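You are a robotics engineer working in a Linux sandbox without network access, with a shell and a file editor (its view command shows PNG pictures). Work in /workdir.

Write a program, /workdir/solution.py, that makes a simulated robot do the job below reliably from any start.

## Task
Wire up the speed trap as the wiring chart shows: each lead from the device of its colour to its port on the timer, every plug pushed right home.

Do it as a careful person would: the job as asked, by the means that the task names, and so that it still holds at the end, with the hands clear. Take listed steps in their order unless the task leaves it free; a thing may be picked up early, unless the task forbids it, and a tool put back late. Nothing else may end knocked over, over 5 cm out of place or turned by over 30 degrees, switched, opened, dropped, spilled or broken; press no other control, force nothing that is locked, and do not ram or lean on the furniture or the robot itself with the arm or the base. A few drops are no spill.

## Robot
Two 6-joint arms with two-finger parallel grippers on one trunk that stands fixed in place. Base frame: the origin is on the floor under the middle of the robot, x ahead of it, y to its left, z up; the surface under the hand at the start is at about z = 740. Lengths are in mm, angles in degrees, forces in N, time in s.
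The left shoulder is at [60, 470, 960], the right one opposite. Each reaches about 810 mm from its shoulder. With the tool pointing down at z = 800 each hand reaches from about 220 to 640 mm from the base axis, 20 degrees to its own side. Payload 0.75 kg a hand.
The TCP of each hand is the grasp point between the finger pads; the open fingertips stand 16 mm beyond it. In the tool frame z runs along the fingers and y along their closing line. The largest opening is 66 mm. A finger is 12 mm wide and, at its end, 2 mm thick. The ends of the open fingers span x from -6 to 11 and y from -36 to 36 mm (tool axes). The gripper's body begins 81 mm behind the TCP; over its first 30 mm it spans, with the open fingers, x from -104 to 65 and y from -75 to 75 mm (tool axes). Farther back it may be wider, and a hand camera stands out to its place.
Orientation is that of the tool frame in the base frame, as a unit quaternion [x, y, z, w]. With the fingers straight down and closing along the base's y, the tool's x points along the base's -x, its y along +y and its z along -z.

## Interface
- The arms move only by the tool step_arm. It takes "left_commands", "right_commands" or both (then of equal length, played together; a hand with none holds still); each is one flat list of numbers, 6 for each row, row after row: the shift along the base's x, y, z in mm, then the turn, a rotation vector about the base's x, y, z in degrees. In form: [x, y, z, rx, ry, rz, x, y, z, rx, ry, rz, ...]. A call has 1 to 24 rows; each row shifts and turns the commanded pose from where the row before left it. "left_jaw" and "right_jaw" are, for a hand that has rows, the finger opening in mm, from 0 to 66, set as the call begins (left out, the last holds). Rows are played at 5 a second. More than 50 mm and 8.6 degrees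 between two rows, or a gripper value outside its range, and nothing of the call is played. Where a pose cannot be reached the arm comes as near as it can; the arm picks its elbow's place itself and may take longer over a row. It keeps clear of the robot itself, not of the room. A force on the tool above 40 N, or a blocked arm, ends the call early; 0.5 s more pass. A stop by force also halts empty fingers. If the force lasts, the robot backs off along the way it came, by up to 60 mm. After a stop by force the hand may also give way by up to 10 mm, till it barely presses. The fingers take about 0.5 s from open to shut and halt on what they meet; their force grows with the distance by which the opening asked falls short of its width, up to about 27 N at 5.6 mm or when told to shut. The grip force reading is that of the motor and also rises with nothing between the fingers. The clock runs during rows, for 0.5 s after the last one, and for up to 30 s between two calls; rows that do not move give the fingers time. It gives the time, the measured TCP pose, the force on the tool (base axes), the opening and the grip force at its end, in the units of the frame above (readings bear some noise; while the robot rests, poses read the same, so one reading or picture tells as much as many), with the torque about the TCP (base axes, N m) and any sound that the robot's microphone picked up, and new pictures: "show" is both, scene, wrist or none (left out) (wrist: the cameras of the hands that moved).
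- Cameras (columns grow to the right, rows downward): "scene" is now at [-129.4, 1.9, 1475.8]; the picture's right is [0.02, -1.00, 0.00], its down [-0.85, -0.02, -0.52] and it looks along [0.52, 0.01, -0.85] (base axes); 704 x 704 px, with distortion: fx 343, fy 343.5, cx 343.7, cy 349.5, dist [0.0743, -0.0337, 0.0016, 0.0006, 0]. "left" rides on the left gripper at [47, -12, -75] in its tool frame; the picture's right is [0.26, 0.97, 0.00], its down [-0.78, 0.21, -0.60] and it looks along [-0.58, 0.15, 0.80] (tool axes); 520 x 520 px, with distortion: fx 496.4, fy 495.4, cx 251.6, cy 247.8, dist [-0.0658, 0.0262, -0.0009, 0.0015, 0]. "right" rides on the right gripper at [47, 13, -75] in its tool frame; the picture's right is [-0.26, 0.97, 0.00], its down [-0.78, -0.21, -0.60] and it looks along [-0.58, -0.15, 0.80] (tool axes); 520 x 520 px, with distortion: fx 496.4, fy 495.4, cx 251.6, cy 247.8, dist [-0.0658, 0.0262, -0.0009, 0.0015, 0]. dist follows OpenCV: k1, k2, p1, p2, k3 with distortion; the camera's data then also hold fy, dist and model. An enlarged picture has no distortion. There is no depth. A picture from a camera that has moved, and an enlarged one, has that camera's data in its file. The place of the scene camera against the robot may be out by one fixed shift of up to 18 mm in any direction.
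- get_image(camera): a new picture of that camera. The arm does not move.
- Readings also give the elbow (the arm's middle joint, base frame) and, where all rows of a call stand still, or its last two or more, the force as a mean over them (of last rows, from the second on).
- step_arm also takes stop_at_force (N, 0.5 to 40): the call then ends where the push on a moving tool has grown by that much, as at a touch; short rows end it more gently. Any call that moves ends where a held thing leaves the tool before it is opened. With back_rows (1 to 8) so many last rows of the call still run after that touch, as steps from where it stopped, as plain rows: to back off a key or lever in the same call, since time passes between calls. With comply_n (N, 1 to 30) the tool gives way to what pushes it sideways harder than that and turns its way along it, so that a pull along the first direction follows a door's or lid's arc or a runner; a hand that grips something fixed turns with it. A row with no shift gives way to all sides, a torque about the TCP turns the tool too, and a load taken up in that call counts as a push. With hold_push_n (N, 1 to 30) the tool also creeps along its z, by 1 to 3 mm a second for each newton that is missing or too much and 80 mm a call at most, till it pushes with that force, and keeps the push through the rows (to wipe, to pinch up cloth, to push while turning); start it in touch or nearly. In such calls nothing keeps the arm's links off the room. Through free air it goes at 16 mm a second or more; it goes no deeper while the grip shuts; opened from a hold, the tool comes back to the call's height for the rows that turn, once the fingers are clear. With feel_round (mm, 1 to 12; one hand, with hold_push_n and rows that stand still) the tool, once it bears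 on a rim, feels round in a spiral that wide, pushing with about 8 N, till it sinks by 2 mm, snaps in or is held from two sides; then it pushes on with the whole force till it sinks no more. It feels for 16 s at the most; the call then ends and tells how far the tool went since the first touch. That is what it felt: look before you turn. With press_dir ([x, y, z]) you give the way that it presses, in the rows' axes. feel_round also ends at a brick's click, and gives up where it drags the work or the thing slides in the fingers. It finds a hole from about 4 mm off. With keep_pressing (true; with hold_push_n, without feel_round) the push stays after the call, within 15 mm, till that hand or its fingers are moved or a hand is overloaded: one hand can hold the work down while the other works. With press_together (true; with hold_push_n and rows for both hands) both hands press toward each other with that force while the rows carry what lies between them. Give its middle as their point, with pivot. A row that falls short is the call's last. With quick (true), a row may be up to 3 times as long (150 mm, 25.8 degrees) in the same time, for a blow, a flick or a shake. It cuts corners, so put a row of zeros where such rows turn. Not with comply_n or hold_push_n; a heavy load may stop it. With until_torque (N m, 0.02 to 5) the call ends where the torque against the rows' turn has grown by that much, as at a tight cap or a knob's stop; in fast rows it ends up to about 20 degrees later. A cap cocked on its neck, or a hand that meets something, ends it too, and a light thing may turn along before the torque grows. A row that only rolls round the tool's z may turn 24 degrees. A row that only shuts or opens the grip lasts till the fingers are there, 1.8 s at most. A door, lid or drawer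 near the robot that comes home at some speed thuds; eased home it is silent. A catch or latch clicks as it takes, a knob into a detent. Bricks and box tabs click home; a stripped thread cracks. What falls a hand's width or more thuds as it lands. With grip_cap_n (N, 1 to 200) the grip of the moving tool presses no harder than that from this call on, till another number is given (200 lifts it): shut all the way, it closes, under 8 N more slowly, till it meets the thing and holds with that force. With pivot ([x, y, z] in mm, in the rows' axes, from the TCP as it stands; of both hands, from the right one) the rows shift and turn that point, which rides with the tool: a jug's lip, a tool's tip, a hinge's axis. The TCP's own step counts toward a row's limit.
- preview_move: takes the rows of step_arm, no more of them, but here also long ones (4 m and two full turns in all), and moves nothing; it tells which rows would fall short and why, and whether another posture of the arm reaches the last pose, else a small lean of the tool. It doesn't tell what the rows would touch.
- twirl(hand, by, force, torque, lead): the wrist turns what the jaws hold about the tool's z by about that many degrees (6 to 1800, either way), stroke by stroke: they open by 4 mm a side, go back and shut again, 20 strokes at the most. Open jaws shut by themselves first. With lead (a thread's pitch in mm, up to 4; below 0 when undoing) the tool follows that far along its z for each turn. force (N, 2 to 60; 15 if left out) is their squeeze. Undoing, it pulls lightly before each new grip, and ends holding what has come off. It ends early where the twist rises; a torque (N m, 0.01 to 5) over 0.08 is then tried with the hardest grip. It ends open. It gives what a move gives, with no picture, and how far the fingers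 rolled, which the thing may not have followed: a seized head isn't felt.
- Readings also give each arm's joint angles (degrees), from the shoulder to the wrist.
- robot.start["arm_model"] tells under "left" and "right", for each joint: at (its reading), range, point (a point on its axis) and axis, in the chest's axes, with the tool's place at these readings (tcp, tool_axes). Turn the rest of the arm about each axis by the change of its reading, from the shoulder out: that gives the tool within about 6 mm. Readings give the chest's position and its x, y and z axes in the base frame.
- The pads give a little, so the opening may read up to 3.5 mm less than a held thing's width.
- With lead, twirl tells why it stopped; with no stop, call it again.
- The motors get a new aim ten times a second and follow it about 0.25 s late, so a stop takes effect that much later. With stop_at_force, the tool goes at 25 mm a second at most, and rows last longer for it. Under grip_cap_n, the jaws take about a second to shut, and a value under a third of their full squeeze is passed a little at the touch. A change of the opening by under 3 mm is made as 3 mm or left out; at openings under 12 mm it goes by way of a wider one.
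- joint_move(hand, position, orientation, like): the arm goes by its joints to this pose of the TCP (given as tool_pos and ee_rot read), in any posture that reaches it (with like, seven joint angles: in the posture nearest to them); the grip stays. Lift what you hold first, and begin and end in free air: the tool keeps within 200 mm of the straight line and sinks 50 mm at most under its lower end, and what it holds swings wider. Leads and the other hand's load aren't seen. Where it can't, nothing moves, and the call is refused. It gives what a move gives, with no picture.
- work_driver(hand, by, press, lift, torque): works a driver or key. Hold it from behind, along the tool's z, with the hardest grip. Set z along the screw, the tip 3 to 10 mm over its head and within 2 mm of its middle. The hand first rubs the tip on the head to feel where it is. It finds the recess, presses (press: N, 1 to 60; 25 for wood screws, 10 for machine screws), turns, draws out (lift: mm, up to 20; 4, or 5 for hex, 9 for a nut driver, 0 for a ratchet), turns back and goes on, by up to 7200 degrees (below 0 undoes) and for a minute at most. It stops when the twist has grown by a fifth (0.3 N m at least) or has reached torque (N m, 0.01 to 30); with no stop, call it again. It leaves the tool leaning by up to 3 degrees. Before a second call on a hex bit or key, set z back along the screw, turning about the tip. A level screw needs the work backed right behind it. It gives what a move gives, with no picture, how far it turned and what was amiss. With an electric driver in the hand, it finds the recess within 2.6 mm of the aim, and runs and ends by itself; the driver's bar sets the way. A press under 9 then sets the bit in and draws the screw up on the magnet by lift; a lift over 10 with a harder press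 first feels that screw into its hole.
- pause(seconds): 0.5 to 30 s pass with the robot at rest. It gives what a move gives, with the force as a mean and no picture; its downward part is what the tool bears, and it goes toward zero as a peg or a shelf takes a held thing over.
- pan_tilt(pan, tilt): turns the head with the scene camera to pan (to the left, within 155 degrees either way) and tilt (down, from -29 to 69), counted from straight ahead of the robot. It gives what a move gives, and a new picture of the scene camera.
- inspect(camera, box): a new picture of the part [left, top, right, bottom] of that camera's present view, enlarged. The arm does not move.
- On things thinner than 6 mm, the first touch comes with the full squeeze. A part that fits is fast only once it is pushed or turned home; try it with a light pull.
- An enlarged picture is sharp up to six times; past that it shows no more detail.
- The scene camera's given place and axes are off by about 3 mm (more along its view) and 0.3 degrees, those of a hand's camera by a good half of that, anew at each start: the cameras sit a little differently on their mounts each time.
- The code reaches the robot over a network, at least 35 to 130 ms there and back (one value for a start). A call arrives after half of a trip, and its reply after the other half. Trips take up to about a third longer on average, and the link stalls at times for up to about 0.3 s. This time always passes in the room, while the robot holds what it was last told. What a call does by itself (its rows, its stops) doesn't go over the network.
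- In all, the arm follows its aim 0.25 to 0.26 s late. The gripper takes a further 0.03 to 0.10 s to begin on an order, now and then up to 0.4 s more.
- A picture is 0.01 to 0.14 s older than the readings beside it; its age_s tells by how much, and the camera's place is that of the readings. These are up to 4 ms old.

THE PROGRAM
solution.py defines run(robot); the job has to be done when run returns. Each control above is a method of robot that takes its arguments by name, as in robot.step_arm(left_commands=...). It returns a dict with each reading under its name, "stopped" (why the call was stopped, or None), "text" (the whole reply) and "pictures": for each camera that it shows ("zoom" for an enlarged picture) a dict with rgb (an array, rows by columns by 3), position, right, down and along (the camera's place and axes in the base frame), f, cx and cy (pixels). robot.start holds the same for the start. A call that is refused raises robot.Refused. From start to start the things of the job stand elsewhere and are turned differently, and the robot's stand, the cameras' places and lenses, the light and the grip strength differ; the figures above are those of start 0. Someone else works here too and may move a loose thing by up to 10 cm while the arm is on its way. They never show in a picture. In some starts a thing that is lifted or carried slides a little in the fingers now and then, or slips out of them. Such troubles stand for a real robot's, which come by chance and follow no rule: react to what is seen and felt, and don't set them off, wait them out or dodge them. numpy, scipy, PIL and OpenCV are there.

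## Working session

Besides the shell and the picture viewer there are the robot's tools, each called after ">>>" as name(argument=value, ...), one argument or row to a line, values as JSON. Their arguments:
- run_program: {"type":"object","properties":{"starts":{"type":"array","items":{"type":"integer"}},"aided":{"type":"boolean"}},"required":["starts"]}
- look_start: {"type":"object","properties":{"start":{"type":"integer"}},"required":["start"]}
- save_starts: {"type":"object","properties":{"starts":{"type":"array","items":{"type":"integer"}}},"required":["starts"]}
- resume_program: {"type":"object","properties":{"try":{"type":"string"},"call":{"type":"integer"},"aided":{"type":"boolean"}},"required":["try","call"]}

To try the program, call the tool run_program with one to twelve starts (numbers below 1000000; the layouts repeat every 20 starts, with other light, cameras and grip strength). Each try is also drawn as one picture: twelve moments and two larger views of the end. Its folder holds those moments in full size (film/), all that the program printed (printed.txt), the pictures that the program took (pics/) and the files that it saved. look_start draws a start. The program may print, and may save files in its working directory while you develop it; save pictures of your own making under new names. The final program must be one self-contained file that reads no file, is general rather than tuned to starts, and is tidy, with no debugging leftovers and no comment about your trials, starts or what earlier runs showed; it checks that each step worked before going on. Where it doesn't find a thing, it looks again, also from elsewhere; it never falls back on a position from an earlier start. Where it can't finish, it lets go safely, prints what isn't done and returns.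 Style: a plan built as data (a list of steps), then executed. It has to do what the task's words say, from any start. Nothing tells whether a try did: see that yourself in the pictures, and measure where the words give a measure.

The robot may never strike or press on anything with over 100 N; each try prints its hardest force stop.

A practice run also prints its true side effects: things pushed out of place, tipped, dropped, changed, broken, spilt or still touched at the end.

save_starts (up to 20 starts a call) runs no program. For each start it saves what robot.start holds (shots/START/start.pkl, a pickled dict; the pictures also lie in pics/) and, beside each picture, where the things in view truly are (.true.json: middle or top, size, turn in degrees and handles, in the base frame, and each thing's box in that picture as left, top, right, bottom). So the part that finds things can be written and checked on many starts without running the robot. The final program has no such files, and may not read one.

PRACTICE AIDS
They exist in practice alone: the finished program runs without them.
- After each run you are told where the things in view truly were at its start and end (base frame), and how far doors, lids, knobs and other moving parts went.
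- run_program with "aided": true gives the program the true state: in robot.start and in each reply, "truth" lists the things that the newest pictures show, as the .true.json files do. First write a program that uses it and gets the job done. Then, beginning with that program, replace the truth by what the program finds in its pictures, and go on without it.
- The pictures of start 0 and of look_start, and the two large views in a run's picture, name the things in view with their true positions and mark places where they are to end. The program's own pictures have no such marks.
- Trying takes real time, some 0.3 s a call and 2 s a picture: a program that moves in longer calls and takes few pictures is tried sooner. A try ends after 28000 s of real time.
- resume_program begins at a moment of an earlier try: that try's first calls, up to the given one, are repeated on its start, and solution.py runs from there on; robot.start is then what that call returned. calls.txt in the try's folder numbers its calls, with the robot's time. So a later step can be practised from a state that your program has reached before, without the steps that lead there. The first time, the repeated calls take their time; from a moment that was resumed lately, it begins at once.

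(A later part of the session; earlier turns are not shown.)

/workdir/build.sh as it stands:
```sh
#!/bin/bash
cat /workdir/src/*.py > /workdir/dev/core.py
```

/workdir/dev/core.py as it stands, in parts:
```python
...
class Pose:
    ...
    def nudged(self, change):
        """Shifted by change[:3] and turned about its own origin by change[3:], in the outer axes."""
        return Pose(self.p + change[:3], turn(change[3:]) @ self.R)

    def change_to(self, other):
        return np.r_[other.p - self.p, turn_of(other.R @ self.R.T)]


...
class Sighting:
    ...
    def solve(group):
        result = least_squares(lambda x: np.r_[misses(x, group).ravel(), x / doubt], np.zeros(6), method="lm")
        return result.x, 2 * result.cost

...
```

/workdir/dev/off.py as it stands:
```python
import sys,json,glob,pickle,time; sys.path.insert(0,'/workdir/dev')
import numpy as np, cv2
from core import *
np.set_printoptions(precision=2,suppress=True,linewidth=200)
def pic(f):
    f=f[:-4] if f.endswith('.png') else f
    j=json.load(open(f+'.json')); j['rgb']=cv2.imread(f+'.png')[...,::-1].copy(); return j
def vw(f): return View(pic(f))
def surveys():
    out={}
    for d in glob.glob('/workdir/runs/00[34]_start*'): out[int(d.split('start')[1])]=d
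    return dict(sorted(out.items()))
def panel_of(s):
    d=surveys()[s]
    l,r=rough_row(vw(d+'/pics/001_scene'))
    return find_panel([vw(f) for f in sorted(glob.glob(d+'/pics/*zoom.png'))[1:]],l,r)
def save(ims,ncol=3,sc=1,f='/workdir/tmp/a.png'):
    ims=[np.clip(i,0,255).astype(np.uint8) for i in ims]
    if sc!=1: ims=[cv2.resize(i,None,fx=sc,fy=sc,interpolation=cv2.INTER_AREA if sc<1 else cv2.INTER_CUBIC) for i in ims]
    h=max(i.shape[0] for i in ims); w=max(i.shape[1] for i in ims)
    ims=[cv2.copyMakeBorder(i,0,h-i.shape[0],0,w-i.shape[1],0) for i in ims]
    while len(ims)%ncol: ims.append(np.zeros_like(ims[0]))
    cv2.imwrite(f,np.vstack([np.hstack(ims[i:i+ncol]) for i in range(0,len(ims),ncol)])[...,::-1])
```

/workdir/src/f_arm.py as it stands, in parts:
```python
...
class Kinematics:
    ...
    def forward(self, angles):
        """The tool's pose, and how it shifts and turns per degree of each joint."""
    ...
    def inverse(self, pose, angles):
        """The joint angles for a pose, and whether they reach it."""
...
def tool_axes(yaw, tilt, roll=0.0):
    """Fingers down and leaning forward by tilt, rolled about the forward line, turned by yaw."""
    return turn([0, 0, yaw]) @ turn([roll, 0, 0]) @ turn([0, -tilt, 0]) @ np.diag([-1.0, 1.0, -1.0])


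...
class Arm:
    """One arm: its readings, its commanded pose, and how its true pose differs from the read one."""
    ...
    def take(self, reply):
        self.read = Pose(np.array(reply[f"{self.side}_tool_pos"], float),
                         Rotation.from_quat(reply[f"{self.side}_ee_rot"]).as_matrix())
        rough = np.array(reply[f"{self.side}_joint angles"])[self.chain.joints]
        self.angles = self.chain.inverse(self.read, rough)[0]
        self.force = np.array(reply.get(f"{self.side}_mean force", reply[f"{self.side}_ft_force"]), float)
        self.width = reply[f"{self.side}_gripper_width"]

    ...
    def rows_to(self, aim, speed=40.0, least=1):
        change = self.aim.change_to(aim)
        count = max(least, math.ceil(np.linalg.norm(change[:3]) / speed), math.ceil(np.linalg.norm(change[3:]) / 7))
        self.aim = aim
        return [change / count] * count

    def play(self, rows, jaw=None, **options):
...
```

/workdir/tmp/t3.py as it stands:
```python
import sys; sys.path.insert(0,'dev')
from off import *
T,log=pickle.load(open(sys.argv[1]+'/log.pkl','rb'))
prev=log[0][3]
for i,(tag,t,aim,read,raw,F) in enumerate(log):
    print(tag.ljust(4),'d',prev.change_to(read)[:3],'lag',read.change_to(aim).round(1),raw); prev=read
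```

>>> run_program(
  starts=[0],
)

```text
start 0: the program ran to its end; ended at 129 s after 142 calls; force stops 0; side effects: none; picture: runs/012_start0/film.png
truly, at the start (base frame, mm): white lead middle [321.0, 124.0, 745.0]; white plug middle [414.0, 198.0, 746.0], turned -61.0 degrees; white plug middle [436.0, 158.0, 746.0], turned -65.0 degrees; green lead middle [317.0, -17.0, 742.0]; green plug middle [439.0, -21.0, 746.0], turned -103.0 degrees; green plug middle [428.0, -66.0, 746.0], turned -103.0 degrees; yellow lead middle [302.0, 276.0, 742.0]; yellow plug middle [417.0, 313.0, 746.0], turned -83.0 degrees; yellow plug middle [423.0, 268.0, 746.0], turned -83.0 degrees; blue lead middle [301.0, -201.0, 742.0]; blue plug middle [400.0, -135.0, 746.0], turned -68.0 degrees; blue plug middle [418.0, -178.0, 746.0], turned -68.0 degrees; red lead middle [314.0, 78.0, 742.0]; red plug middle [436.0, 86.0, 746.0], turned -97.0 degrees; red plug middle [430.0, 40.0, 746.0], turned -98.0 degrees
truly, at the end (base frame, mm): white lead middle [321.0, 124.0, 745.0]; white plug middle [414.0, 198.0, 746.0], turned -61.0 degrees; white plug middle [436.0, 158.0, 746.0], turned -65.0 degrees; green lead middle [317.0, -17.0, 742.0]; green plug middle [439.0, -21.0, 746.0], turned -103.0 degrees; green plug middle [428.0, -66.0, 746.0], turned -103.0 degrees; yellow lead middle [302.0, 276.0, 742.0]; yellow plug middle [417.0, 313.0, 746.0], turned -83.0 degrees; yellow plug middle [423.0, 268.0, 746.0], turned -83.0 degrees; blue lead middle [301.0, -201.0, 742.0]; blue plug middle [400.0, -135.0, 746.0], turned -68.0 degrees; blue plug middle [418.0, -178.0, 746.0], turned -68.0 degrees; red lead middle [314.0, 78.0, 742.0]; red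 plug middle [436.0, 86.0, 746.0], turned -97.0 degrees; red plug middle [430.0, 40.0, 746.0], turned -98.0 degrees; wiring chart middle [837.0, 58.0, 873.0], turned -89.0 degrees
```

```bash
cd /workdir && python3 tmp/t3.py runs/012_start0 | sed 's/  */ /g'
```

```text
pre d [0. 0. 0.] lag [ 4.7 -2.2 0.3 -0.1 0.1 0.3] [ 44.2 30.2 101.5 -21. 37. 59.5]
tiny d [0.1 0. 0.1] lag [ 4.6 -2.2 0.2 -0. 0.1 0.2] [ 44.2 30.2 101.5 -21. 37. 59.5]
tiny d [0.3 0.2 0. ] lag [ 4.3 -2.4 0.2 -0. 0.1 0.2] [ 44.2 30.2 101.4 -21. 37. 59.5]
tiny d [ 0.1 -0.1 0. ] lag [ 4.2 -2.3 0.2 -0. 0.1 0.2] [ 44.2 30.2 101.4 -21. 37. 59.5]
tiny d [0.4 0.1 0. ] lag [ 3.8 -2.4 0.2 -0. 0.1 0.2] [ 44.2 30.2 101.4 -20.9 37. 59.5]
tiny d [0.1 0. 0. ] lag [ 3.7 -2.4 0.2 -0. 0.1 0.2] [ 44.2 30.2 101.4 -20.9 37. 59.5]
tiny d [0. 0. 0.] lag [ 3.7 -2.4 0.2 -0. 0.1 0.2] [ 44.2 30.3 101.4 -20.9 37. 59.5]
tiny d [0.1 0. 0. ] lag [ 3.6 -2.4 0.2 -0. 0.1 0.2] [ 44.2 30.3 101.4 -20.9 37. 59.5]
tiny d [ 0. 0. -0.1] lag [ 3.6 -2.4 0.3 -0. 0.1 0.2] [ 44.2 30.3 101.3 -20.9 37. 59.5]
tiny d [0.1 0. 0. ] lag [ 3.5 -2.4 0.3 -0. 0.1 0.2] [ 44.1 30.3 101.3 -20.9 37. 59.5]
tiny d [ 0.1 -0.1 0. ] lag [ 3.4 -2.3 0.3 -0. 0.1 0.2] [ 44.1 30.3 101.3 -20.9 37. 59.5]
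tiny d [0. 0. 0.] lag [ 3.4 -2.3 0.3 -0. 0.1 0.2] [ 44.1 30.3 101.3 -20.9 37. 59.5]
tiny d [0. 0. 0.] lag [ 3.4 -2.3 0.3 -0. 0.1 0.2] [ 44.1 30.3 101.3 -20.9 37. 59.5]
tiny d [ 0.1 0. -0.1] lag [ 3.3 -2.3 0.4 -0. 0.1 0.2] [ 44.1 30.3 101.3 -20.9 37. 59.5]
tiny d [0. 0. 0.] lag [ 3.3 -2.3 0.4 -0. 0.1 0.2] [ 44.1 30.3 101.3 -20.9 37. 59.5]
tiny d [0.1 0.1 0.3] lag [ 3.2 -2.4 0.1 -0. 0.1 0.1] [ 44.1 30.3 101.3 -20.9 37.1 59.5]
x.2 d [0. 0. 0.] lag [ 3.4 -2.4 0.1 -0. 0.1 0.1] [ 44.1 30.3 101.3 -20.9 37.1 59.5]
x.2 d [ 0. 0. -0.1] lag [ 3.6 -2.4 0.2 -0. 0.1 0.1] [ 44.1 30.4 101.3 -20.9 37.1 59.4]
x.2 d [0. 0. 0.] lag [ 3.8 -2.4 0.2 -0. 0.1 0.1] [ 44.1 30.4 101.2 -20.9 37.1 59.4]
x.2 d [0.1 0. 0. ] lag [ 3.9 -2.4 0.2 -0. 0.1 0.1] [ 44.1 30.4 101.2 -20.9 37.1 59.4]
x.2 d [ 0. -0.1 -0.1] lag [ 4.1 -2.3 0.3 -0. 0.1 0.2] [ 44.1 30.4 101.2 -20.9 37.1 59.3]
x.2 d [0.2 0. 0.1] lag [ 4.1 -2.3 0.2 -0. 0.1 0.2] [ 44.1 30.4 101.2 -20.9 37.1 59.3]
x.2 d [ 0.1 -0.1 0. ] lag [ 4.2 -2.2 0.2 -0. 0.1 0.2] [ 44.1 30.4 101.2 -20.9 37.1 59.3]
x.2 d [ 0.1 -0.1 0. ] lag [ 4.3 -2.1 0.2 -0. 0.1 0.2] [ 44.1 30.4 101.1 -20.9 37.1 59.3]
x.2 d [ 0.1 0.1 -0.1] lag [ 4.4 -2.2 0.3 -0.1 0.1 0.3] [ 44.1 30.4 101.1 -20.9 37.1 59.2]
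x.2 d [0.1 0. 0. ] lag [ 4.5 -2.2 0.3 -0. 0.1 0.2] [ 44. 30.4 101.1 -20.9 37.1 59.2]
x.2 d [0. 0. 0.] lag [ 4.7 -2.2 0.3 -0. 0.1 0.2] [ 44. 30.4 101.1 -20.9 37.1 59.2]
x.2 d [0.3 0.1 0. ] lag [ 4.6 -2.3 0.3 -0. 0.1 0.2] [ 44. 30.5 101. -20.8 37.1 59.2]
x.2 d [0.1 0. 0. ] lag [ 4.7 -2.3 0.3 -0. 0.1 0.2] [ 44. 30.5 101. -20.8 37.1 59.2]
x.2 d [0.2 0.2 0. ] lag [ 4.7 -2.5 0.3 -0. 0.1 0.2] [ 44. 30.5 101. -20.8 37.1 59.1]
x.2 d [0.1 0.1 0.1] lag [ 4.8 -2.6 0.2 -0. -0.1 0.2] [ 43.9 30.5 100.9 -20.7 37.2 59. ]
x.2 d [ 0.2 -0.1 0.1] lag [ 4.8 -2.5 0.1 -0. -0.1 0.2] [ 43.9 30.5 100.9 -20.7 37.2 59. ]
x.2 d [0.1 0. 0. ] lag [ 4.9 -2.5 0.1 -0. 0.1 0.2] [ 43.9 30.5 100.9 -20.7 37.2 59. ]
x.2 d [ 0.1 -0.1 0. ] lag [ 5. -2.4 0.1 -0. 0.1 0.2] [ 43.9 30.5 100.9 -20.7 37.2 59. ]
x.2 d [ 0.2 -0.2 0.5] lag [ 5. -2.2 -0.4 -0. 0.1 0.2] [ 43.9 30.5 100.8 -20.7 37.3 59. ]
x.2 d [ 0.7 1. -0.5] lag [ 4.5 -3.2 0.1 -0. 0.1 0.2] [ 43.8 30.5 100.8 -20.7 37.3 58.8]
x.2 d [0.2 0. 0. ] lag [ 4.5 -3.2 0.1 -0. 0.1 0.2] [ 43.8 30.5 100.8 -20.7 37.3 58.8]
x.2 d [ 0.1 -0.1 0.1] lag [ 4.6 -3.1 0. -0. 0.1 0.2] [ 43.8 30.6 100.7 -20.7 37.3 58.8]
x.2 d [ 0.1 -0.1 0. ] lag [ 4.7 -3. 0. -0. 0.1 0.2] [ 43.8 30.6 100.7 -20.6 37.3 58.8]
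x.2 d [ 0.1 -0.1 0. ] lag [ 4.8 -2.9 0. -0. 0.1 0.2] [ 43.8 30.6 100.7 -20.6 37.3 58.8]
x.2 d [-0.1 -0.1 0.3] lag [ 5.1 -2.8 -0.3 -0. 0.1 0.2] [ 43.8 30.6 100.6 -20.6 37.3 58.8]
x.2 d [ 0.1 -0.1 0. ] lag [ 5.2 -2.7 -0.3 -0. 0.1 0.2] [ 43.8 30.6 100.6 -20.6 37.3 58.8]
x.2 d [ 1.3 -0.7 0.3] lag [ 4.1 -2. -0.6 0.1 0.1 0.2] [ 43.7 30.7 100.4 -20.5 37.3 58.6]
x.2 d [0.1 0. 0. ] lag [ 4.2 -2. -0.6 0.1 0.1 0.2] [ 43.7 30.7 100.4 -20.5 37.4 58.6]
x.2 d [0.1 0. 0. ] lag [ 4.3 -2. -0.6 0.1 0.1 0.2] [ 43.7 30.7 100.3 -20.5 37.4 58.6]
x.2 d [0.1 0. 0. ] lag [ 4.4 -2. -0.6 0.1 0.1 0.2] [ 43.7 30.8 100.3 -20.5 37.4 58.6]
x.2 d [ 0.1 -0.1 0. ] lag [ 4.5 -1.9 -0.6 0.1 0.1 0.2] [ 43.7 30.8 100.3 -20.5 37.4 58.6]
x.2 d [0.1 0.1 0. ] lag [ 4.6 -2. -0.6 0.1 0.1 0.2] [ 43.7 30.8 100.3 -20.5 37.4 58.5]
x.2 d [ 0.6 0.4 -0.2] lag [ 4.2 -2.4 -0.4 -0. 0.1 0.2] [ 43.6 30.8 100.2 -20.4 37.4 58.4]
x.2 d [0.1 0. 0. ] lag [ 4.3 -2.4 -0.4 0.1 0.1 0.2] [ 43.5 30.8 100.2 -20.4 37.4 58.3]
x.2 d [ 0.1 -0.1 0.1] lag [ 4.4 -2.3 -0.5 0.1 0.1 0.2] [ 43.5 30.8 100.1 -20.4 37.4 58.3]
x.2 d [0.1 0. 0. ] lag [ 4.5 -2.3 -0.5 0.1 0.1 0.2] [ 43.5 30.8 100.1 -20.4 37.4 58.3]
x.2 d [ 0.1 -0.1 0. ] lag [ 4.6 -2.2 -0.5 0.1 0.1 0.2] [ 43.5 30.9 100.1 -20.4 37.4 58.3]
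x.2 d [0.1 0. 0. ] lag [ 4.7 -2.2 -0.5 0.1 0.1 0.2] [ 43.5 30.9 100.1 -20.4 37.5 58.3]
x.2 d [ 0.1 0.1 -0.1] lag [ 4.8 -2.3 -0.4 0.1 0.1 0.1] [ 43.5 30.9 100. -20.4 37.5 58.3]
x.2 d [ 0.1 0.3 -0.4] lag [ 4.9 -2.6 0. -0. 0.1 0.1] [ 43.5 30.9 100. -20.4 37.5 58.3]
x1 d [ 1. -0.6 0. ] lag [ 4.9 -2. 0. -0. 0.1 0.2] [ 43.5 31.1 99.8 -20.3 37.5 58.1]
x1 d [0.9 0.6 0.1] lag [ 5. -2.6 -0.1 -0. 0.1 0.2] [ 43.3 31.1 99.7 -20.3 37.5 58. ]
x1 d [ 0.8 -0.5 0.3] lag [ 5.2 -2.1 -0.4 -0. 0.1 0.2] [ 43.3 31.3 99.4 -20.2 37.6 57.8]
x1 d [ 1.1 0.4 -0.3] lag [ 5.1 -2.5 -0.1 -0. 0.1 0.2] [ 43.1 31.3 99.3 -20.2 37.7 57.6]
x1 d [ 1.2 0. -0.2] lag [ 4.9 -2.5 0.1 -0.1 0.1 0.3] [ 43. 31.5 99. -20.1 37.8 57.4]
x1 d [ 1.6 0.1 -0.2] lag [ 4.3 -2.6 0.3 -0.1 0.1 0.3] [ 42.9 31.6 98.8 -20. 37.8 57.2]
x1 d [ 0.8 -0.1 -0.3] lag [ 4.5 -2.5 0.6 -0.1 0.1 0.3] [ 42.8 31.8 98.6 -20. 37.9 57.1]
x1 d [0.7 0. 0.5] lag [ 4.8 -2.5 0.1 -0.1 0.1 0.3] [ 42.8 31.8 98.3 -19.9 38.1 57. ]
x1 d [ 1. -0.4 -0.4] lag [ 4.8 -2.1 0.5 -0. 0.1 0.2] [ 42.7 32. 98.1 -19.9 38.1 56.9]
x1 d [ 0.7 -0.2 0.4] lag [ 5.1 -1.9 0.1 -0. 0.1 0.2] [ 42.7 32. 97.9 -19.8 38.2 56.7]
x1 d [ 1.3 0.8 -0.4] lag [ 4.8 -2.7 0.5 -0.1 0.1 0.2] [ 42.5 32.2 97.8 -19.7 38.2 56.5]
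x1 d [ 0.9 -0.5 0.7] lag [ 4.9 -2.2 -0.2 -0. 0.1 0.2] [ 42.5 32.2 97.6 -19.6 38.3 56.4]
x1 d [ 0.8 0.5 -0.5] lag [ 5.1 -2.7 0.3 -0. 0.1 0.2] [ 42.3 32.3 97.5 -19.6 38.3 56.2]
x1 d [ 1. -0.7 0.1] lag [ 5.1 -2. 0.2 -0.1 0.1 0.3] [ 42.3 32.4 97.3 -19.5 38.3 56.1]
x1 d [ 1.7 0.9 -0.2] lag [ 4.4 -2.9 0.4 -0.1 0.1 0.3] [ 42.1 32.6 97. -19.4 38.4 55.8]
x1n5 d [ 0.7 -0.7 -0.2] lag [ 4.7 -2.2 0.6 -0.1 0.1 0.3] [ 42.1 32.7 96.7 -19.4 38.6 55.7]
x1n5 d [0.6 0.7 0.1] lag [ 5.1 -2.9 0.5 -0.1 -0.1 0.3] [ 42. 32.8 96.7 -19.3 38.6 55.5]
x1n5 d [ 1.3 -0.2 0.4] lag [ 4.8 -2.7 0.1 -0.1 -0.1 0.3] [ 41.9 32.9 96.4 -19.2 38.7 55.3]
x1n5 d [ 1. -0.8 -0.4] lag [ 4.8 -1.9 0.5 -0.1 0.1 0.3] [ 41.9 33. 96.1 -19.2 38.7 55.3]
x1n5 d [ 0.8 0.3 -0.1] lag [ 5. -2.2 0.6 -0. 0.1 0.2] [ 41.8 33.2 96. -19.1 38.7 55.2]
x1n5 d [ 1.6 -0.3 -0.4] lag [ 4.4 -1.9 1. -0. 0.1 0.2] [ 41.6 33.4 95.6 -19. 38.8 55. ]
x1n5 d [0.8 0.2 0.6] lag [ 4.6 -2.1 0.4 -0. 0.1 0.2] [ 41.5 33.4 95.5 -18.9 38.9 54.8]
x1n5 d [ 0.3 -0.1 0. ] lag [ 5.3 -2. 0.4 0.1 0.1 0.2] [ 41.5 33.4 95.4 -18.9 39. 54.8]
x1n5 d [ 1.4 -0.2 -0.1] lag [ 4.9 -1.8 0.5 -0. -0.1 0.2] [ 41.4 33.6 95. -18.8 39.1 54.6]
x1n5 d [0.8 0.8 0.1] lag [ 5.1 -2.6 0.4 -0. -0.1 0.2] [ 41.3 33.7 94.9 -18.7 39.2 54.4]
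z.5 d [ 0.2 -0.1 0. ] lag [ 4.9 -2.5 0.9 -0. -0.1 0.2] [ 41.3 33.7 94.9 -18.7 39.2 54.4]
z.5 d [0.1 0. 0.1] lag [ 4.8 -2.5 1.3 -0. -0.1 0.2] [ 41.3 33.7 94.9 -18.7 39.2 54.4]
z.5 d [-0.2 0.2 -0.1] lag [ 5. -2.7 1.9 -0.1 -0.1 0.2] [ 41.3 33.7 94.8 -18.7 39.3 54.2]
z.5 d [0.1 0. 0. ] lag [ 4.9 -2.7 2.4 -0. -0.1 0.2] [ 41.3 33.7 94.8 -18.7 39.3 54.2]
z.5 d [-0.3 0.4 -0.1] lag [ 5.2 -3.1 3. -0.2 -0.2 0.1] [ 41.3 33.7 94.8 -18.6 39.5 54.2]
z.5 d [ 0.1 -0.1 0.1] lag [ 5.1 -3. 3.4 -0.2 -0.2 0.1] [ 41.3 33.7 94.8 -18.6 39.5 54.2]
z.5 d [0. 0. 0.1] lag [ 5.1 -3. 3.8 -0.2 -0.2 0.1] [ 41.3 33.7 94.7 -18.6 39.6 54.2]
z.5 d [0. 0. 0.] lag [ 5.1 -3. 4.3 -0.2 -0.2 0.1] [ 41.3 33.7 94.7 -18.6 39.6 54.2]
z.5 d [-0.4 0.5 -0.1] lag [ 5.5 -3.5 4.9 -0.4 -0.4 0.3] [ 41.2 33.7 94.7 -18.5 39.8 53.9]
z.5 d [ 0.2 -0.1 0.2] lag [ 5.3 -3.4 5.2 -0.4 -0.3 0.2] [ 41.2 33.7 94.7 -18.5 39.8 53.9]
z.5 d [0.1 0. 0.1] lag [ 5.2 -3.4 5.6 -0.3 -0.3 0.2] [ 41.2 33.7 94.6 -18.5 39.8 53.9]
z.5 d [0. 0.1 0.1] lag [ 5.2 -3.5 6. -0.4 -0.4 0.3] [ 41.2 33.7 94.6 -18.4 39.9 53.8]
z.5 d [0. 0.3 0. ] lag [ 5.2 -3.8 6.5 -0.4 -0.4 0.3] [ 41.2 33.7 94.6 -18.4 40. 53.8]
z.5 d [-0.2 0.2 0. ] lag [ 5.4 -4. 7. -0.5 -0.5 0.2] [ 41.2 33.7 94.6 -18.4 40.1 53.8]
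z.5 d [ 0.1 -0.1 0.2] lag [ 5.3 -3.9 7.3 -0.5 -0.5 0.2] [ 41.2 33.7 94.5 -18.4 40.2 53.8]
z.5 d [ 0.1 -0.1 0.1] lag [ 5.2 -3.8 7.7 -0.5 -0.5 0.2] [ 41.2 33.7 94.5 -18.4 40.2 53.8]
z.5 d [-0.2 0.2 0.1] lag [ 5.4 -4. 8.1 -0.5 -0.6 0.3] [ 41.2 33.7 94.5 -18.3 40.3 53.7]
z.5 d [ 0.2 -0.2 0.4] lag [ 5.2 -3.8 8.2 -0.5 -0.5 0.2] [ 41.2 33.7 94.5 -18.3 40.3 53.7]
z.5 d [-0.2 0.1 0.1] lag [ 5.4 -3.9 8.6 -0.6 -0.6 0.2] [ 41.2 33.7 94.4 -18.2 40.4 53.6]
z.5 d [0.2 0. 0.2] lag [ 5.2 -3.9 8.9 -0.6 -0.6 0.2] [ 41.2 33.7 94.4 -18.2 40.4 53.6]
z.5 d [ 0.1 -0.1 0.2] lag [ 5.1 -3.8 9.2 -0.6 -0.6 0.2] [ 41.2 33.7 94.4 -18.2 40.5 53.6]
z.5 d [-0.3 0.3 0. ] lag [ 5.4 -4.1 9.7 -0.7 -0.8 0.2] [ 41.2 33.6 94.4 -18.2 40.6 53.5]
z.5 d [ 0.1 -0.1 0.2] lag [ 5.3 -4. 10. -0.7 -0.8 0.2] [ 41.2 33.6 94.4 -18.2 40.6 53.5]
z.5 d [0.1 0. 0.2] lag [ 5.2 -4. 10.3 -0.6 -0.6 0.2] [ 41.2 33.6 94.4 -18.2 40.6 53.5]
z.5 d [-0.3 0.3 0.1] lag [ 5.5 -4.3 10.7 -0.7 -0.8 0.2] [ 41.2 33.6 94.3 -18.1 40.8 53.4]
z.5 d [0.1 0. 0.1] lag [ 5.4 -4.3 11.1 -0.7 -0.8 0.2] [ 41.2 33.6 94.3 -18.1 40.8 53.4]
z.5 d [-0.4 0.5 0. ] lag [ 5.8 -4.8 11.6 -0.8 -0.9 0.1] [ 41.2 33.6 94.3 -18.1 41. 53.4]
z.5 d [ 0.1 -0.1 0.3] lag [ 5.7 -4.7 11.8 -0.7 -0.8 0.1] [ 41.2 33.5 94.3 -18. 41. 53.4]
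z.5 d [ 0. -0.2 0.4] lag [ 5.7 -4.5 11.9 -0.7 -0.8 0.1] [ 41.2 33.5 94.3 -18. 41. 53.4]
z.5 d [-0.2 0.3 0.1] lag [ 5.9 -4.8 12.3 -0.8 -1. 0.1] [ 41.2 33.5 94.2 -18. 41.2 53.3]
y.5 d [ 0.1 -0.1 0.3] lag [ 5.8 -4.2 12. -0.8 -1. 0.1] [ 41.2 33.5 94.2 -18. 41.2 53.3]
y.5 d [0. 0. 0.2] lag [ 5.8 -3.7 11.8 -0.8 -1. 0.1] [ 41.2 33.5 94.2 -18. 41.2 53.3]
y.5 d [0. 0. 0.2] lag [ 5.8 -3.2 11.6 -0.8 -1. 0.1] [ 41.2 33.4 94.2 -18. 41.2 53.3]
y.5 d [0.2 0.3 0.1] lag [ 5.6 -3. 11.5 -0.8 -1. 0.1] [ 41.1 33.4 94.2 -18. 41.2 53.2]
y.5 d [0. 0. 0.2] lag [ 5.6 -2.5 11.3 -0.8 -1. 0.1] [ 41.1 33.4 94.3 -18. 41.2 53.2]
y.5 d [0.5 0.6 0.3] lag [ 5.1 -2.6 11. -0.8 -0.9 0.1] [ 41.1 33.4 94.3 -18. 41.2 53.2]
y.5 d [0.3 0.5 0.1] lag [ 4.8 -2.6 10.9 -0.8 -0.9 0.1] [ 41. 33.3 94.3 -18. 41.2 53.1]
y.5 d [ 0.2 0.1 -0.2] lag [ 4.6 -2.2 11.1 -0.8 -0.9 0.1] [ 41. 33.3 94.3 -18. 41.2 53.1]
y.5 d [-1. 1.4 -0.4] lag [ 5.6 -3.1 11.5 -0.8 -0.9 -0. ] [ 40.9 33.2 94.6 -18. 41.1 53.1]
y.5 d [0. 0.1 0.1] lag [ 5.6 -2.7 11.4 -0.8 -0.9 -0. ] [ 40.9 33.2 94.6 -18. 41.1 53.1]
y.5 d [0.2 0.3 0.3] lag [ 5.4 -2.5 11.1 -0.8 -0.9 0.1] [ 40.8 33.1 94.7 -18. 41. 53. ]
y.5 d [ 0.4 0.3 -0.1] lag [ 5. -2.3 11.2 -0.8 -0.9 -0. ] [ 40.8 33.1 94.7 -18. 41. 53. ]
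y.5 d [ 0.5 1.2 -0.2] lag [ 4.5 -3. 11.4 -0.8 -0.9 0.1] [ 40.6 33.1 94.8 -18. 40.9 52.8]
y.5 d [0. 0. 0.2] lag [ 4.5 -2.5 11.2 -0.8 -0.9 0.1] [ 40.6 33.1 94.8 -18. 40.9 52.8]
y.5 d [-0.9 0.9 -0.3] lag [ 5.4 -2.9 11.5 -0.8 -0.9 -0. ] [ 40.6 32.9 95.2 -18. 40.7 52.8]
y.5 d [0.1 0. 0.2] lag [ 5.3 -2.4 11.3 -0.8 -0.9 0.1] [ 40.6 32.9 95.2 -18. 40.7 52.8]
y.5 d [ 0.1 1. -0.2] lag [ 5.2 -2.9 11.5 -0.8 -0.9 0.1] [ 40.5 32.8 95.3 -18. 40.6 52.7]
y.5 d [0.1 0.2 0. ] lag [ 5.1 -2.6 11.5 -0.8 -0.9 -0. ] [ 40.5 32.8 95.3 -18. 40.6 52.7]
y.5 d [0. 0. 0.4] lag [ 5.1 -2.1 11.1 -0.8 -0.9 0.1] [ 40.4 32.8 95.3 -17.9 40.6 52.6]
y.5 d [0.6 1.1 0.1] lag [ 4.5 -2.7 11. -0.8 -0.9 0.1] [ 40.3 32.7 95.4 -17.9 40.6 52.6]
y.5 d [0. 0.1 0.1] lag [ 4.5 -2.3 10.9 -0.8 -0.9 0.1] [ 40.3 32.7 95.4 -17.9 40.6 52.6]
y.5 d [0. 0. 0.1] lag [ 4.5 -1.8 10.8 -0.8 -0.9 0.1] [ 40.3 32.7 95.5 -17.9 40.5 52.6]
y.5 d [-0.9 0.6 0. ] lag [ 5.4 -1.9 10.8 -0.8 -0.9 0.1] [ 40.3 32.5 95.7 -17.9 40.4 52.6]
y.5 d [ 0.5 1.1 -0.2] lag [ 4.9 -2.5 11. -0.8 -0.9 0.1] [ 40.2 32.5 95.8 -17.9 40.4 52.5]
y.5 d [0. 0. 0.1] lag [ 4.9 -2. 10.9 -0.8 -0.9 0.1] [ 40.2 32.5 95.9 -17.9 40.4 52.5]
y.5 d [0.1 1. 0.2] lag [ 4.8 -2.5 10.7 -0.8 -0.9 0.1] [ 40.1 32.4 96. -17.9 40.3 52.3]
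y.5 d [0. 0.1 0.1] lag [ 4.8 -2.1 10.6 -0.8 -0.9 0.1] [ 40. 32.4 96. -17.9 40.3 52.3]
y.5 d [ 0.2 1.2 -0.2] lag [ 4.6 -2.8 10.8 -0.8 -0.9 0.1] [ 39.9 32.3 96.1 -17.9 40.2 52.2]
y.5 d [-0.3 0.3 -0.1] lag [ 4.9 -2.6 10.9 -0.8 -0.9 0.1] [ 39.9 32.3 96.3 -17.9 40.2 52.2]
y.5 d [0.1 0.1 0.1] lag [ 4.8 -2.2 10.8 -0.8 -0.9 0.1] [ 39.9 32.2 96.3 -17.9 40.1 52.2]
```

```bash
cd /workdir && python3 - <<'E'
import re
s=open('src/f_arm.py').read()
s=s.replace('''        rough = np.array(reply[f"{self.side}_joint angles"])[self.chain.joints]
        self.angles = self.chain.inverse(self.read, rough)[0]
''','''        rounded = np.array(reply[f"{self.side}_joint angles"])[self.chain.joints]
        tool, jacobian = self.chain.forward(rounded)
        self.angles = rounded + np.linalg.solve(jacobian.T @ jacobian + np.eye(6), jacobian.T @ tool.change_to(self.read))
''')
open('src/f_arm.py','w').write(s)
E
./build.sh
cat > solution.py <<'E'
import sys; sys.path.insert(0,'/workdir/dev')
from off import *
import time
def run(robot):
  t0=time.time()
  for side,P in (('left',[450,280,800.]),('left',[480,20,800.]),('right',[450,-200,800.])):
    A=Arm(robot,side)
    T=Pose(np.array(P)-[30,0,-10],tool_axes(0,18))
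    A.play(A.rows_to(T)+[np.zeros(6)]*3,jaw=30)
    q0=A.chain.inverse(T,A.angles)[0]
    B=np.array([0.2,0.75,0.3,0.3,0.15,0.3])
    def cmd(q,rest=2,n=1):
        A.play(A.rows_to(A.chain.forward(q)[0],least=n)+[np.zeros(6)]*rest); return q-A.angles
    S=np.array([1,-1,1,1,1,1])
    hi=[];lo=[]
    for k in range(3):
        hi.append(cmd(q0+S*(B+.5+.2*k),n=1+2*k)); lo.append(cmd(q0-S*(B+.5+.2*k),n=1+2*k))
    hi=np.array(hi); lo=np.array(lo)
    sag=(hi+lo).mean(0)/2; band=S*(hi-lo).mean(0)/2
    print(side,q0.round(),'sag',sag,'band',band,'sd',hi.std(0),lo.std(0))
    for f in (.6,-.6,.8,-.8,0):
        x=A.angles.copy(); cmd(x+sag+f*band,0); a=A.angles.copy(); A.take(robot.pause(seconds=8))
        print('  f',f,'first',a-x,'creep8',A.angles-a)
    A.play(A.rows_to(Pose(np.array([300,A.sign*400,950.]),tool_axes(0,15))))
  print(time.time()-t0)
E
```

```text
(no output)
```

>>> run_program(
  starts=[0,23],
)

```text
start 0: the program ran to its end; ended at 188 s after 54 calls; force stops 1, the hardest at 58 N; side effects: none; picture: runs/013_start0/film.png
truly, at the start (base frame, mm): white lead middle [321.0, 124.0, 745.0]; white plug middle [414.0, 198.0, 746.0], turned -61.0 degrees; white plug middle [436.0, 158.0, 746.0], turned -65.0 degrees; green lead middle [317.0, -17.0, 742.0]; green plug middle [439.0, -21.0, 746.0], turned -103.0 degrees; green plug middle [428.0, -66.0, 746.0], turned -103.0 degrees; yellow lead middle [302.0, 276.0, 742.0]; yellow plug middle [417.0, 313.0, 746.0], turned -83.0 degrees; yellow plug middle [423.0, 268.0, 746.0], turned -83.0 degrees; blue lead middle [301.0, -201.0, 742.0]; blue plug middle [400.0, -135.0, 746.0], turned -68.0 degrees; blue plug middle [418.0, -178.0, 746.0], turned -68.0 degrees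; red lead middle [314.0, 78.0, 742.0]; red plug middle [436.0, 86.0, 746.0], turned -97.0 degrees; red plug middle [430.0, 40.0, 746.0], turned -98.0 degrees
truly, at the end (base frame, mm): white lead middle [321.0, 124.0, 745.0]; white plug middle [414.0, 198.0, 746.0], turned -61.0 degrees; white plug middle [436.0, 158.0, 746.0], turned -65.0 degrees; green lead middle [317.0, -17.0, 742.0]; green plug middle [439.0, -21.0, 746.0], turned -103.0 degrees; green plug middle [428.0, -66.0, 746.0], turned -103.0 degrees; yellow lead middle [303.0, 273.0, 742.0]; yellow plug middle [417.0, 314.0, 746.0], turned -83.0 degrees; yellow plug middle [423.0, 265.0, 746.0], turned -75.0 degrees; blue lead middle [301.0, -201.0, 742.0]; blue plug middle [400.0, -135.0, 746.0], turned -68.0 degrees; blue plug middle [418.0, -178.0, 746.0], turned -68.0 degrees; red lead middle [314.0, 78.0, 742.0]; red plug middle [436.0, 86.0, 746.0], turned -97.0 degrees; red plug middle [430.0, 40.0, 746.0], turned -98.0 degrees; red t-shirt middle [683.0, -399.0, 772.0], its own corners (two of the hem, then the upper outer ends) [[604.0, -404.0, 741.0], [676.0, -394.0, 741.0], [732.0, -497.0, 741.0], [628.0, -322.0, 741.0]], the middle of its top edge [766.0, -421.0, 745.0], 20% lying open
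left [ 32.  19. 119. -21.  28.  50.] sag [ 0.07  0.18 -0.69 -0.16  0.19  0.34] band [0.12 0.62 0.37 0.19 0.19 0.03] sd [0.04 0.06 0.08 0.31 0.14 0.17] [0.06 0.06 0.16 0.12 0.2  0.14]
  f 0.6 first [ 0.01  0.01  0.08 -0.01 -0.14 -0.03] creep8 [ 0.03  0.07  0.16  0.04 -0.08  0.06]
  f -0.6 first [-0.01 -0.02  0.02  0.23 -0.04 -0.26] creep8 [-0.03 -0.11 -0.11 -0.1  -0.16  0.02]
  f 0.8 first [-0.01  0.01  0.13 -0.   -0.24 -0.04] creep8 [ 0.    0.05  0.21 -0.03 -0.11  0.02]
  f -0.8 first [ 0.    0.01 -0.02 -0.48  0.    0.41] creep8 [ 0.04 -0.11 -0.17 -0.18 -0.11  0.2 ]
  f 0 first [-0.04  0.01  0.   -0.44 -0.42  0.66] creep8 [ 0.01 -0.02 -0.03  0.02  0.2   0.04]
left [ 54.  52.  57. -17.  61.  61.] sag [ 0.01 -0.31 -0.52 -0.18  0.29 -0.52] band [0.06 0.67 0.28 0.3  0.16 0.03] sd [0.07 1.1  0.65 0.1  0.2  0.16] [0.16 0.21 0.31 0.16 0.25 0.08]
  f 0.6 first [ 0.01  0.04 -0.03  0.08 -0.02 -0.07] creep8 [ 0.02  0.    0.29  0.02 -0.07  0.09]
  f -0.6 first [-0.01 -0.01 -0.53 -0.03  0.25 -0.05] creep8 [ 0.04 -0.03 -0.14 -0.09  0.05  0.02]
  f 0.8 first [-0.02  0.04  0.23  0.1  -0.26  0.06] creep8 [ 0.04  0.12 -0.07 -0.01  0.26  0.06]
  f -0.8 first [ 0.01  0.   -0.02 -0.01 -0.16 -0.52] creep8 [-0.03 -0.12 -0.16  0.   -0.03  0.07]
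  f 0 first [-0.01 -0.01 -0.01  0.03 -0.03 -0.  ] creep8 [-0.02  0.01 -0.01  0.07 -0.11 -0.02]
right [ 42.  26. 107. -21.  35.  58.] sag [ 0.24  0.5  -1.21 -0.39  0.7   0.51] band [ 0.14  0.7   0.43 -0.    0.13  0.18] sd [0.08 0.09 0.14 0.15 0.09 0.2 ] [0.07 0.04 0.05 0.07 0.11 0.19]
  f 0.6 first [ 0.01  0.03 -0.05  0.1   0.03 -0.09] creep8 [0.03 0.01 0.15 0.03 0.01 0.01]
  f -0.6 first [-0.   -0.02 -0.07  0.    0.11 -0.01] creep8 [-0.01 -0.09 -0.25 -0.03  0.14 -0.02]
  f 0.8 first [ 0.11 -0.    0.21 -0.44 -0.    0.59] creep8 [ 0.07  0.06  0.12 -0.04  0.    0.06]
  f -0.8 first [ 0.02  0.04 -0.25  0.47  0.05 -0.55] creep8 [-0.03 -0.18 -0.23 -0.09  0.16 -0.01]
  f 0 first [ 0.02 -0.   -0.02  0.01  0.01  0.11] creep8 [-0.01 -0.05  0.02  0.08 -0.1   0.02]
125.01817464828491

start 23: the program ran to its end; ended at 184 s after 54 calls; force stops 1, the hardest at 129 N; side effects: none; picture: runs/013_start23/film.png
truly, at the start (base frame, mm): white lead middle [289.0, 142.0, 742.0]; white plug middle [386.0, 211.0, 746.0], turned -66.0 degrees; white plug middle [405.0, 169.0, 746.0], turned -66.0 degrees; green lead middle [310.0, -79.0, 743.0]; green plug middle [418.0, -18.0, 746.0], turned -73.0 degrees; green plug middle [427.0, -63.0, 746.0], turned -73.0 degrees; yellow lead middle [334.0, 261.0, 742.0]; yellow plug middle [453.0, 286.0, 746.0], turned -89.0 degrees; yellow plug middle [454.0, 240.0, 746.0], turned -89.0 degrees; blue lead middle [344.0, -137.0, 743.0]; blue plug middle [466.0, -124.0, 746.0], turned -90.0 degrees; blue plug middle [456.0, -168.0, 746.0], turned -94.0 degrees; red lead middle [291.0, 46.0, 742.0]; red plug middle [407.0, 80.0, 746.0], turned -84.0 degrees; red plug middle [412.0, 34.0, 746.0], turned -84.0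 degrees
truly, at the end (base frame, mm): white lead middle [289.0, 142.0, 742.0]; white plug middle [386.0, 211.0, 746.0], turned -66.0 degrees; white plug middle [405.0, 169.0, 746.0], turned -66.0 degrees; green lead middle [310.0, -79.0, 743.0]; green plug middle [418.0, -18.0, 746.0], turned -73.0 degrees; green plug middle [427.0, -63.0, 746.0], turned -73.0 degrees; yellow lead middle [334.0, 261.0, 742.0]; yellow plug middle [453.0, 285.0, 746.0], turned -88.0 degrees; yellow plug middle [454.0, 240.0, 746.0], turned -89.0 degrees; blue lead middle [344.0, -137.0, 743.0]; blue plug middle [466.0, -124.0, 746.0], turned -90.0 degrees; blue plug middle [456.0, -168.0, 746.0], turned -94.0 degrees; red lead middle [291.0, 46.0, 742.0]; red plug middle [407.0, 80.0, 746.0], turned -84.0 degrees; red plug middle [412.0, 34.0, 746.0], turned -84.0 degrees; red t-shirt middle [683.0, -399.0, 772.0], its own corners (two of the hem, then the upper outer ends) [[604.0, -404.0, 741.0], [676.0, -394.0, 741.0], [732.0, -497.0, 741.0], [628.0, -322.0, 741.0]], the middle of its top edge [766.0, -421.0, 745.0], 20% lying open
left [ 32.  19. 119. -21.  28.  50.] sag [ 0.17  0.15 -0.78 -0.74  0.27  0.84] band [ 0.05  0.59  0.44  0.49  0.06 -0.2 ] sd [0.05 0.06 0.08 0.04 0.1  0.09] [0.06 0.05 0.06 0.01 0.08 0.05]
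  f 0.6 first [-0.03 -0.01  0.04 -0.1  -0.25  0.21] creep8 [ 0.02  0.01  0.18 -0.02 -0.04 -0.03]
  f -0.6 first [ 0.02  0.05 -0.04 -0.32  0.06  0.4 ] creep8 [ 0.   -0.1  -0.21 -0.01  0.02 -0.01]
  f 0.8 first [ 0.01 -0.02  0.18  0.23 -0.17 -0.18] creep8 [-0.02  0.06  0.12  0.31 -0.01 -0.18]
  f -0.8 first [ 0.01  0.03 -0.04 -0.32  0.01  0.07] creep8 [ 0.   -0.14 -0.11  0.24 -0.31 -0.31]
  f 0 first [-0.01 -0.03  0.03 -0.01 -0.2   0.07] creep8 [ 0.02 -0.   -0.01 -0.05 -0.01  0.03]
left [ 54.  52.  57. -17.  61.  61.] sag [ 0.15 -1.34  1.07 -0.66 -1.17  0.97] band [0.05 0.48 0.05 0.22 0.46 0.02] sd [0.16 1.02 0.68 0.11 0.19 0.25] [0.04 0.16 0.19 0.16 0.1  0.17]
  f 0.6 first [-0.01 -0.01  0.02  0.03 -0.21  0.01] creep8 [-0.02  0.03  0.11  0.05  0.02 -0.01]
  f -0.6 first [-0.01  0.04 -0.12  0.07 -0.19 -0.01] creep8 [-0.05 -0.02 -0.17 -0.07  0.01 -0.02]
  f 0.8 first [-0.01 -0.07  0.18  0.01 -0.34  0.02] creep8 [-0.01  0.13  0.09  0.03  0.01 -0.  ]
  f -0.8 first [-0.14  0.01 -0.21 -0.02 -0.33 -0.1 ] creep8 [-0.01 -0.12  0.14 -0.21 -0.26  0.16]
  f 0 first [ 0.01  0.04 -0.04 -0.05 -0.23  0.02] creep8 [-0.02 -0.02  0.14 -0.04 -0.1   0.01]
right [ 42.  26. 107. -21.  35.  58.] sag [ 0.09  0.52 -1.09 -0.36  0.61  0.41] band [ 0.07  0.69  0.28  0.31  0.27 -0.09] sd [0.06 0.09 0.06 0.13 0.14 0.18] [0.06 0.11 0.1  0.17 0.13 0.29]
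  f 0.6 first [ 0.01  0.06 -0.03  0.23  0.02 -0.19] creep8 [ 0.    0.    0.07  0.06  0.09 -0.03]
  f -0.6 first [-0.01 -0.01 -0.03  0.23  0.02 -0.19] creep8 [-0.02 -0.1  -0.22  0.11  0.05 -0.07]
  f 0.8 first [ 0.03 -0.03  0.23  0.16  0.03 -0.04] creep8 [-0.01  0.06  0.04  0.17 -0.01 -0.01]
  f -0.8 first [-0.02 -0.01 -0.07  0.11  0.06 -0.21] creep8 [ 0.   -0.16 -0.2  -0.03  0.07  0.04]
  f 0 first [ 0.01 -0.01 -0.   -0.02  0.17  0.  ] creep8 [-0.01 -0.02 -0.11  0.06  0.1  -0.04]
122.91746020317078
```

```bash
cd /workdir && cat runs/013_start*/printed.txt | sed 's/  */ /g'
```

```text
left [ 32. 19. 119. -21. 28. 50.] sag [ 0.07 0.18 -0.69 -0.16 0.19 0.34] band [0.12 0.62 0.37 0.19 0.19 0.03] sd [0.04 0.06 0.08 0.31 0.14 0.17] [0.06 0.06 0.16 0.12 0.2 0.14]
 f 0.6 first [ 0.01 0.01 0.08 -0.01 -0.14 -0.03] creep8 [ 0.03 0.07 0.16 0.04 -0.08 0.06]
 f -0.6 first [-0.01 -0.02 0.02 0.23 -0.04 -0.26] creep8 [-0.03 -0.11 -0.11 -0.1 -0.16 0.02]
 f 0.8 first [-0.01 0.01 0.13 -0. -0.24 -0.04] creep8 [ 0. 0.05 0.21 -0.03 -0.11 0.02]
 f -0.8 first [ 0. 0.01 -0.02 -0.48 0. 0.41] creep8 [ 0.04 -0.11 -0.17 -0.18 -0.11 0.2 ]
 f 0 first [-0.04 0.01 0. -0.44 -0.42 0.66] creep8 [ 0.01 -0.02 -0.03 0.02 0.2 0.04]
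left [ 54. 52. 57. -17. 61. 61.] sag [ 0.01 -0.31 -0.52 -0.18 0.29 -0.52] band [0.06 0.67 0.28 0.3 0.16 0.03] sd [0.07 1.1 0.65 0.1 0.2 0.16] [0.16 0.21 0.31 0.16 0.25 0.08]
 f 0.6 first [ 0.01 0.04 -0.03 0.08 -0.02 -0.07] creep8 [ 0.02 0. 0.29 0.02 -0.07 0.09]
 f -0.6 first [-0.01 -0.01 -0.53 -0.03 0.25 -0.05] creep8 [ 0.04 -0.03 -0.14 -0.09 0.05 0.02]
 f 0.8 first [-0.02 0.04 0.23 0.1 -0.26 0.06] creep8 [ 0.04 0.12 -0.07 -0.01 0.26 0.06]
 f -0.8 first [ 0.01 0. -0.02 -0.01 -0.16 -0.52] creep8 [-0.03 -0.12 -0.16 0. -0.03 0.07]
 f 0 first [-0.01 -0.01 -0.01 0.03 -0.03 -0. ] creep8 [-0.02 0.01 -0.01 0.07 -0.11 -0.02]
right [ 42. 26. 107. -21. 35. 58.] sag [ 0.24 0.5 -1.21 -0.39 0.7 0.51] band [ 0.14 0.7 0.43 -0. 0.13 0.18] sd [0.08 0.09 0.14 0.15 0.09 0.2 ] [0.07 0.04 0.05 0.07 0.11 0.19]
 f 0.6 first [ 0.01 0.03 -0.05 0.1 0.03 -0.09] creep8 [0.03 0.01 0.15 0.03 0.01 0.01]
 f -0.6 first [-0. -0.02 -0.07 0. 0.11 -0.01] creep8 [-0.01 -0.09 -0.25 -0.03 0.14 -0.02]
 f 0.8 first [ 0.11 -0. 0.21 -0.44 -0. 0.59] creep8 [ 0.07 0.06 0.12 -0.04 0. 0.06]
 f -0.8 first [ 0.02 0.04 -0.25 0.47 0.05 -0.55] creep8 [-0.03 -0.18 -0.23 -0.09 0.16 -0.01]
 f 0 first [ 0.02 -0. -0.02 0.01 0.01 0.11] creep8 [-0.01 -0.05 0.02 0.08 -0.1 0.02]
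125.01817464828491
left [ 32. 19. 119. -21. 28. 50.] sag [ 0.17 0.15 -0.78 -0.74 0.27 0.84] band [ 0.05 0.59 0.44 0.49 0.06 -0.2 ] sd [0.05 0.06 0.08 0.04 0.1 0.09] [0.06 0.05 0.06 0.01 0.08 0.05]
 f 0.6 first [-0.03 -0.01 0.04 -0.1 -0.25 0.21] creep8 [ 0.02 0.01 0.18 -0.02 -0.04 -0.03]
 f -0.6 first [ 0.02 0.05 -0.04 -0.32 0.06 0.4 ] creep8 [ 0. -0.1 -0.21 -0.01 0.02 -0.01]
 f 0.8 first [ 0.01 -0.02 0.18 0.23 -0.17 -0.18] creep8 [-0.02 0.06 0.12 0.31 -0.01 -0.18]
 f -0.8 first [ 0.01 0.03 -0.04 -0.32 0.01 0.07] creep8 [ 0. -0.14 -0.11 0.24 -0.31 -0.31]
 f 0 first [-0.01 -0.03 0.03 -0.01 -0.2 0.07] creep8 [ 0.02 -0. -0.01 -0.05 -0.01 0.03]
left [ 54. 52. 57. -17. 61. 61.] sag [ 0.15 -1.34 1.07 -0.66 -1.17 0.97] band [0.05 0.48 0.05 0.22 0.46 0.02] sd [0.16 1.02 0.68 0.11 0.19 0.25] [0.04 0.16 0.19 0.16 0.1 0.17]
 f 0.6 first [-0.01 -0.01 0.02 0.03 -0.21 0.01] creep8 [-0.02 0.03 0.11 0.05 0.02 -0.01]
 f -0.6 first [-0.01 0.04 -0.12 0.07 -0.19 -0.01] creep8 [-0.05 -0.02 -0.17 -0.07 0.01 -0.02]
 f 0.8 first [-0.01 -0.07 0.18 0.01 -0.34 0.02] creep8 [-0.01 0.13 0.09 0.03 0.01 -0. ]
 f -0.8 first [-0.14 0.01 -0.21 -0.02 -0.33 -0.1 ] creep8 [-0.01 -0.12 0.14 -0.21 -0.26 0.16]
 f 0 first [ 0.01 0.04 -0.04 -0.05 -0.23 0.02] creep8 [-0.02 -0.02 0.14 -0.04 -0.1 0.01]
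right [ 42. 26. 107. -21. 35. 58.] sag [ 0.09 0.52 -1.09 -0.36 0.61 0.41] band [ 0.07 0.69 0.28 0.31 0.27 -0.09] sd [0.06 0.09 0.06 0.13 0.14 0.18] [0.06 0.11 0.1 0.17 0.13 0.29]
 f 0.6 first [ 0.01 0.06 -0.03 0.23 0.02 -0.19] creep8 [ 0. 0. 0.07 0.06 0.09 -0.03]
 f -0.6 first [-0.01 -0.01 -0.03 0.23 0.02 -0.19] creep8 [-0.02 -0.1 -0.22 0.11 0.05 -0.07]
 f 0.8 first [ 0.03 -0.03 0.23 0.16 0.03 -0.04] creep8 [-0.01 0.06 0.04 0.17 -0.01 -0.01]
 f -0.8 first [-0.02 -0.01 -0.07 0.11 0.06 -0.21] creep8 [ 0. -0.16 -0.2 -0.03 0.07 0.04]
 f 0 first [ 0.01 -0.01 -0. -0.02 0.17 0. ] creep8 [-0.01 -0.02 -0.11 0.06 0.1 -0.04]
122.91746020317078
```

```bash
cd /workdir && ls -l --time-style=full-iso runs/013_start*/solution.py runs/013_start*/printed.txt; head -c 1500 runs/013_start0/calls.txt; cat > solution.py <<'E'
import sys; sys.path.insert(0,'/workdir/dev')
from off import *
import time
def run(robot):
    A=Arm(robot,'left')
    T=Pose(np.array([420,250,850.]),tool_axes(0,18))
    A.play(A.rows_to(T)+[np.zeros(6)]*3,jaw=30)
    def cmd(d,tag,n=1,rest=0):
        a=A.angles.copy(); p=A.read.p
        rows=A.rows_to(A.aim.nudged(np.array(d,float)),least=n)+[np.zeros(6)]*rest
        r=A.play(rows); print(tag,'dp',A.read.p-p,'lag',A.read.change_to(A.aim).round(1),'dq',A.angles-a,'qlag',A.chain.inverse(A.aim,A.angles)[0]-A.angles)
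    for i in range(4): cmd([0,0,0,0.96,0,0],'rx.04',24)
    for i in range(12): cmd([0,0,0,0.13,0,0],'rx.13')
    for i in range(12): cmd([0,0,0,0,0.13,0],'ry.13')
    for i in range(12): cmd([0,0,0,0,0,0.13],'rz.13')
    for i in range(8): cmd([0,0,0,0.03*(-1)**i,0,0],'wig')
E
```

```text
-rw-r--r-- 1 agent agent 2024 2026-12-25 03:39:05.561343929 +0000 runs/013_start0/printed.txt
-rw-r--r-- 1 agent agent 1136 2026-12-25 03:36:59.633198668 +0000 runs/013_start0/solution.py
-rw-r--r-- 1 agent agent 2036 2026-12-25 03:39:03.454286771 +0000 runs/013_start23/printed.txt
-rw-r--r-- 1 agent agent 1136 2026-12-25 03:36:59.406212325 +0000 runs/013_start23/solution.py
1 2.8 s step_arm
2 4.0 s step_arm
3 5.3 s step_arm
4 6.9 s step_arm
5 8.5 s step_arm
6 10.6 s step_arm
7 12.6 s step_arm
8 13.4 s step_arm
9 22.0 s pause
10 22.9 s step_arm
11 31.5 s pause
12 32.3 s step_arm
13 40.9 s pause
14 41.8 s step_arm
15 50.4 s pause
16 51.2 s step_arm
17 60.0 s pause
18 61.8 s step_arm
19 64.6 s step_arm
20 67.0 s step_arm
21 68.2 s step_arm
22 69.8 s step_arm
23 71.5 s step_arm
24 73.5 s step_arm
25 75.5 s step_arm
26 76.4 s step_arm
27 85.0 s pause
28 85.9 s step_arm
29 94.5 s pause
30 95.4 s step_arm
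31 104.0 s pause
32 105.0 s step_arm
33 113.6 s pause
34 114.4 s step_arm
35 123.0 s pause
36 125.9 s step_arm
37 128.5 s step_arm
38 129.7 s step_arm
39 130.9 s step_arm
40 132.6 s step_arm
41 134.2 s step_arm
42 136.2 s step_arm
43 138.2 s step_arm
44 139.1 s step_arm
45 147.7 s pause
46 148.5 s step_arm
47 157.1 s pause
48 157.9 s step_arm
49 166.6 s pause
50 167.4 s step_arm
51 176.0 s pause
52 176.8 s step_arm
53 185.4 s pause
54 187.5 s step_arm
```

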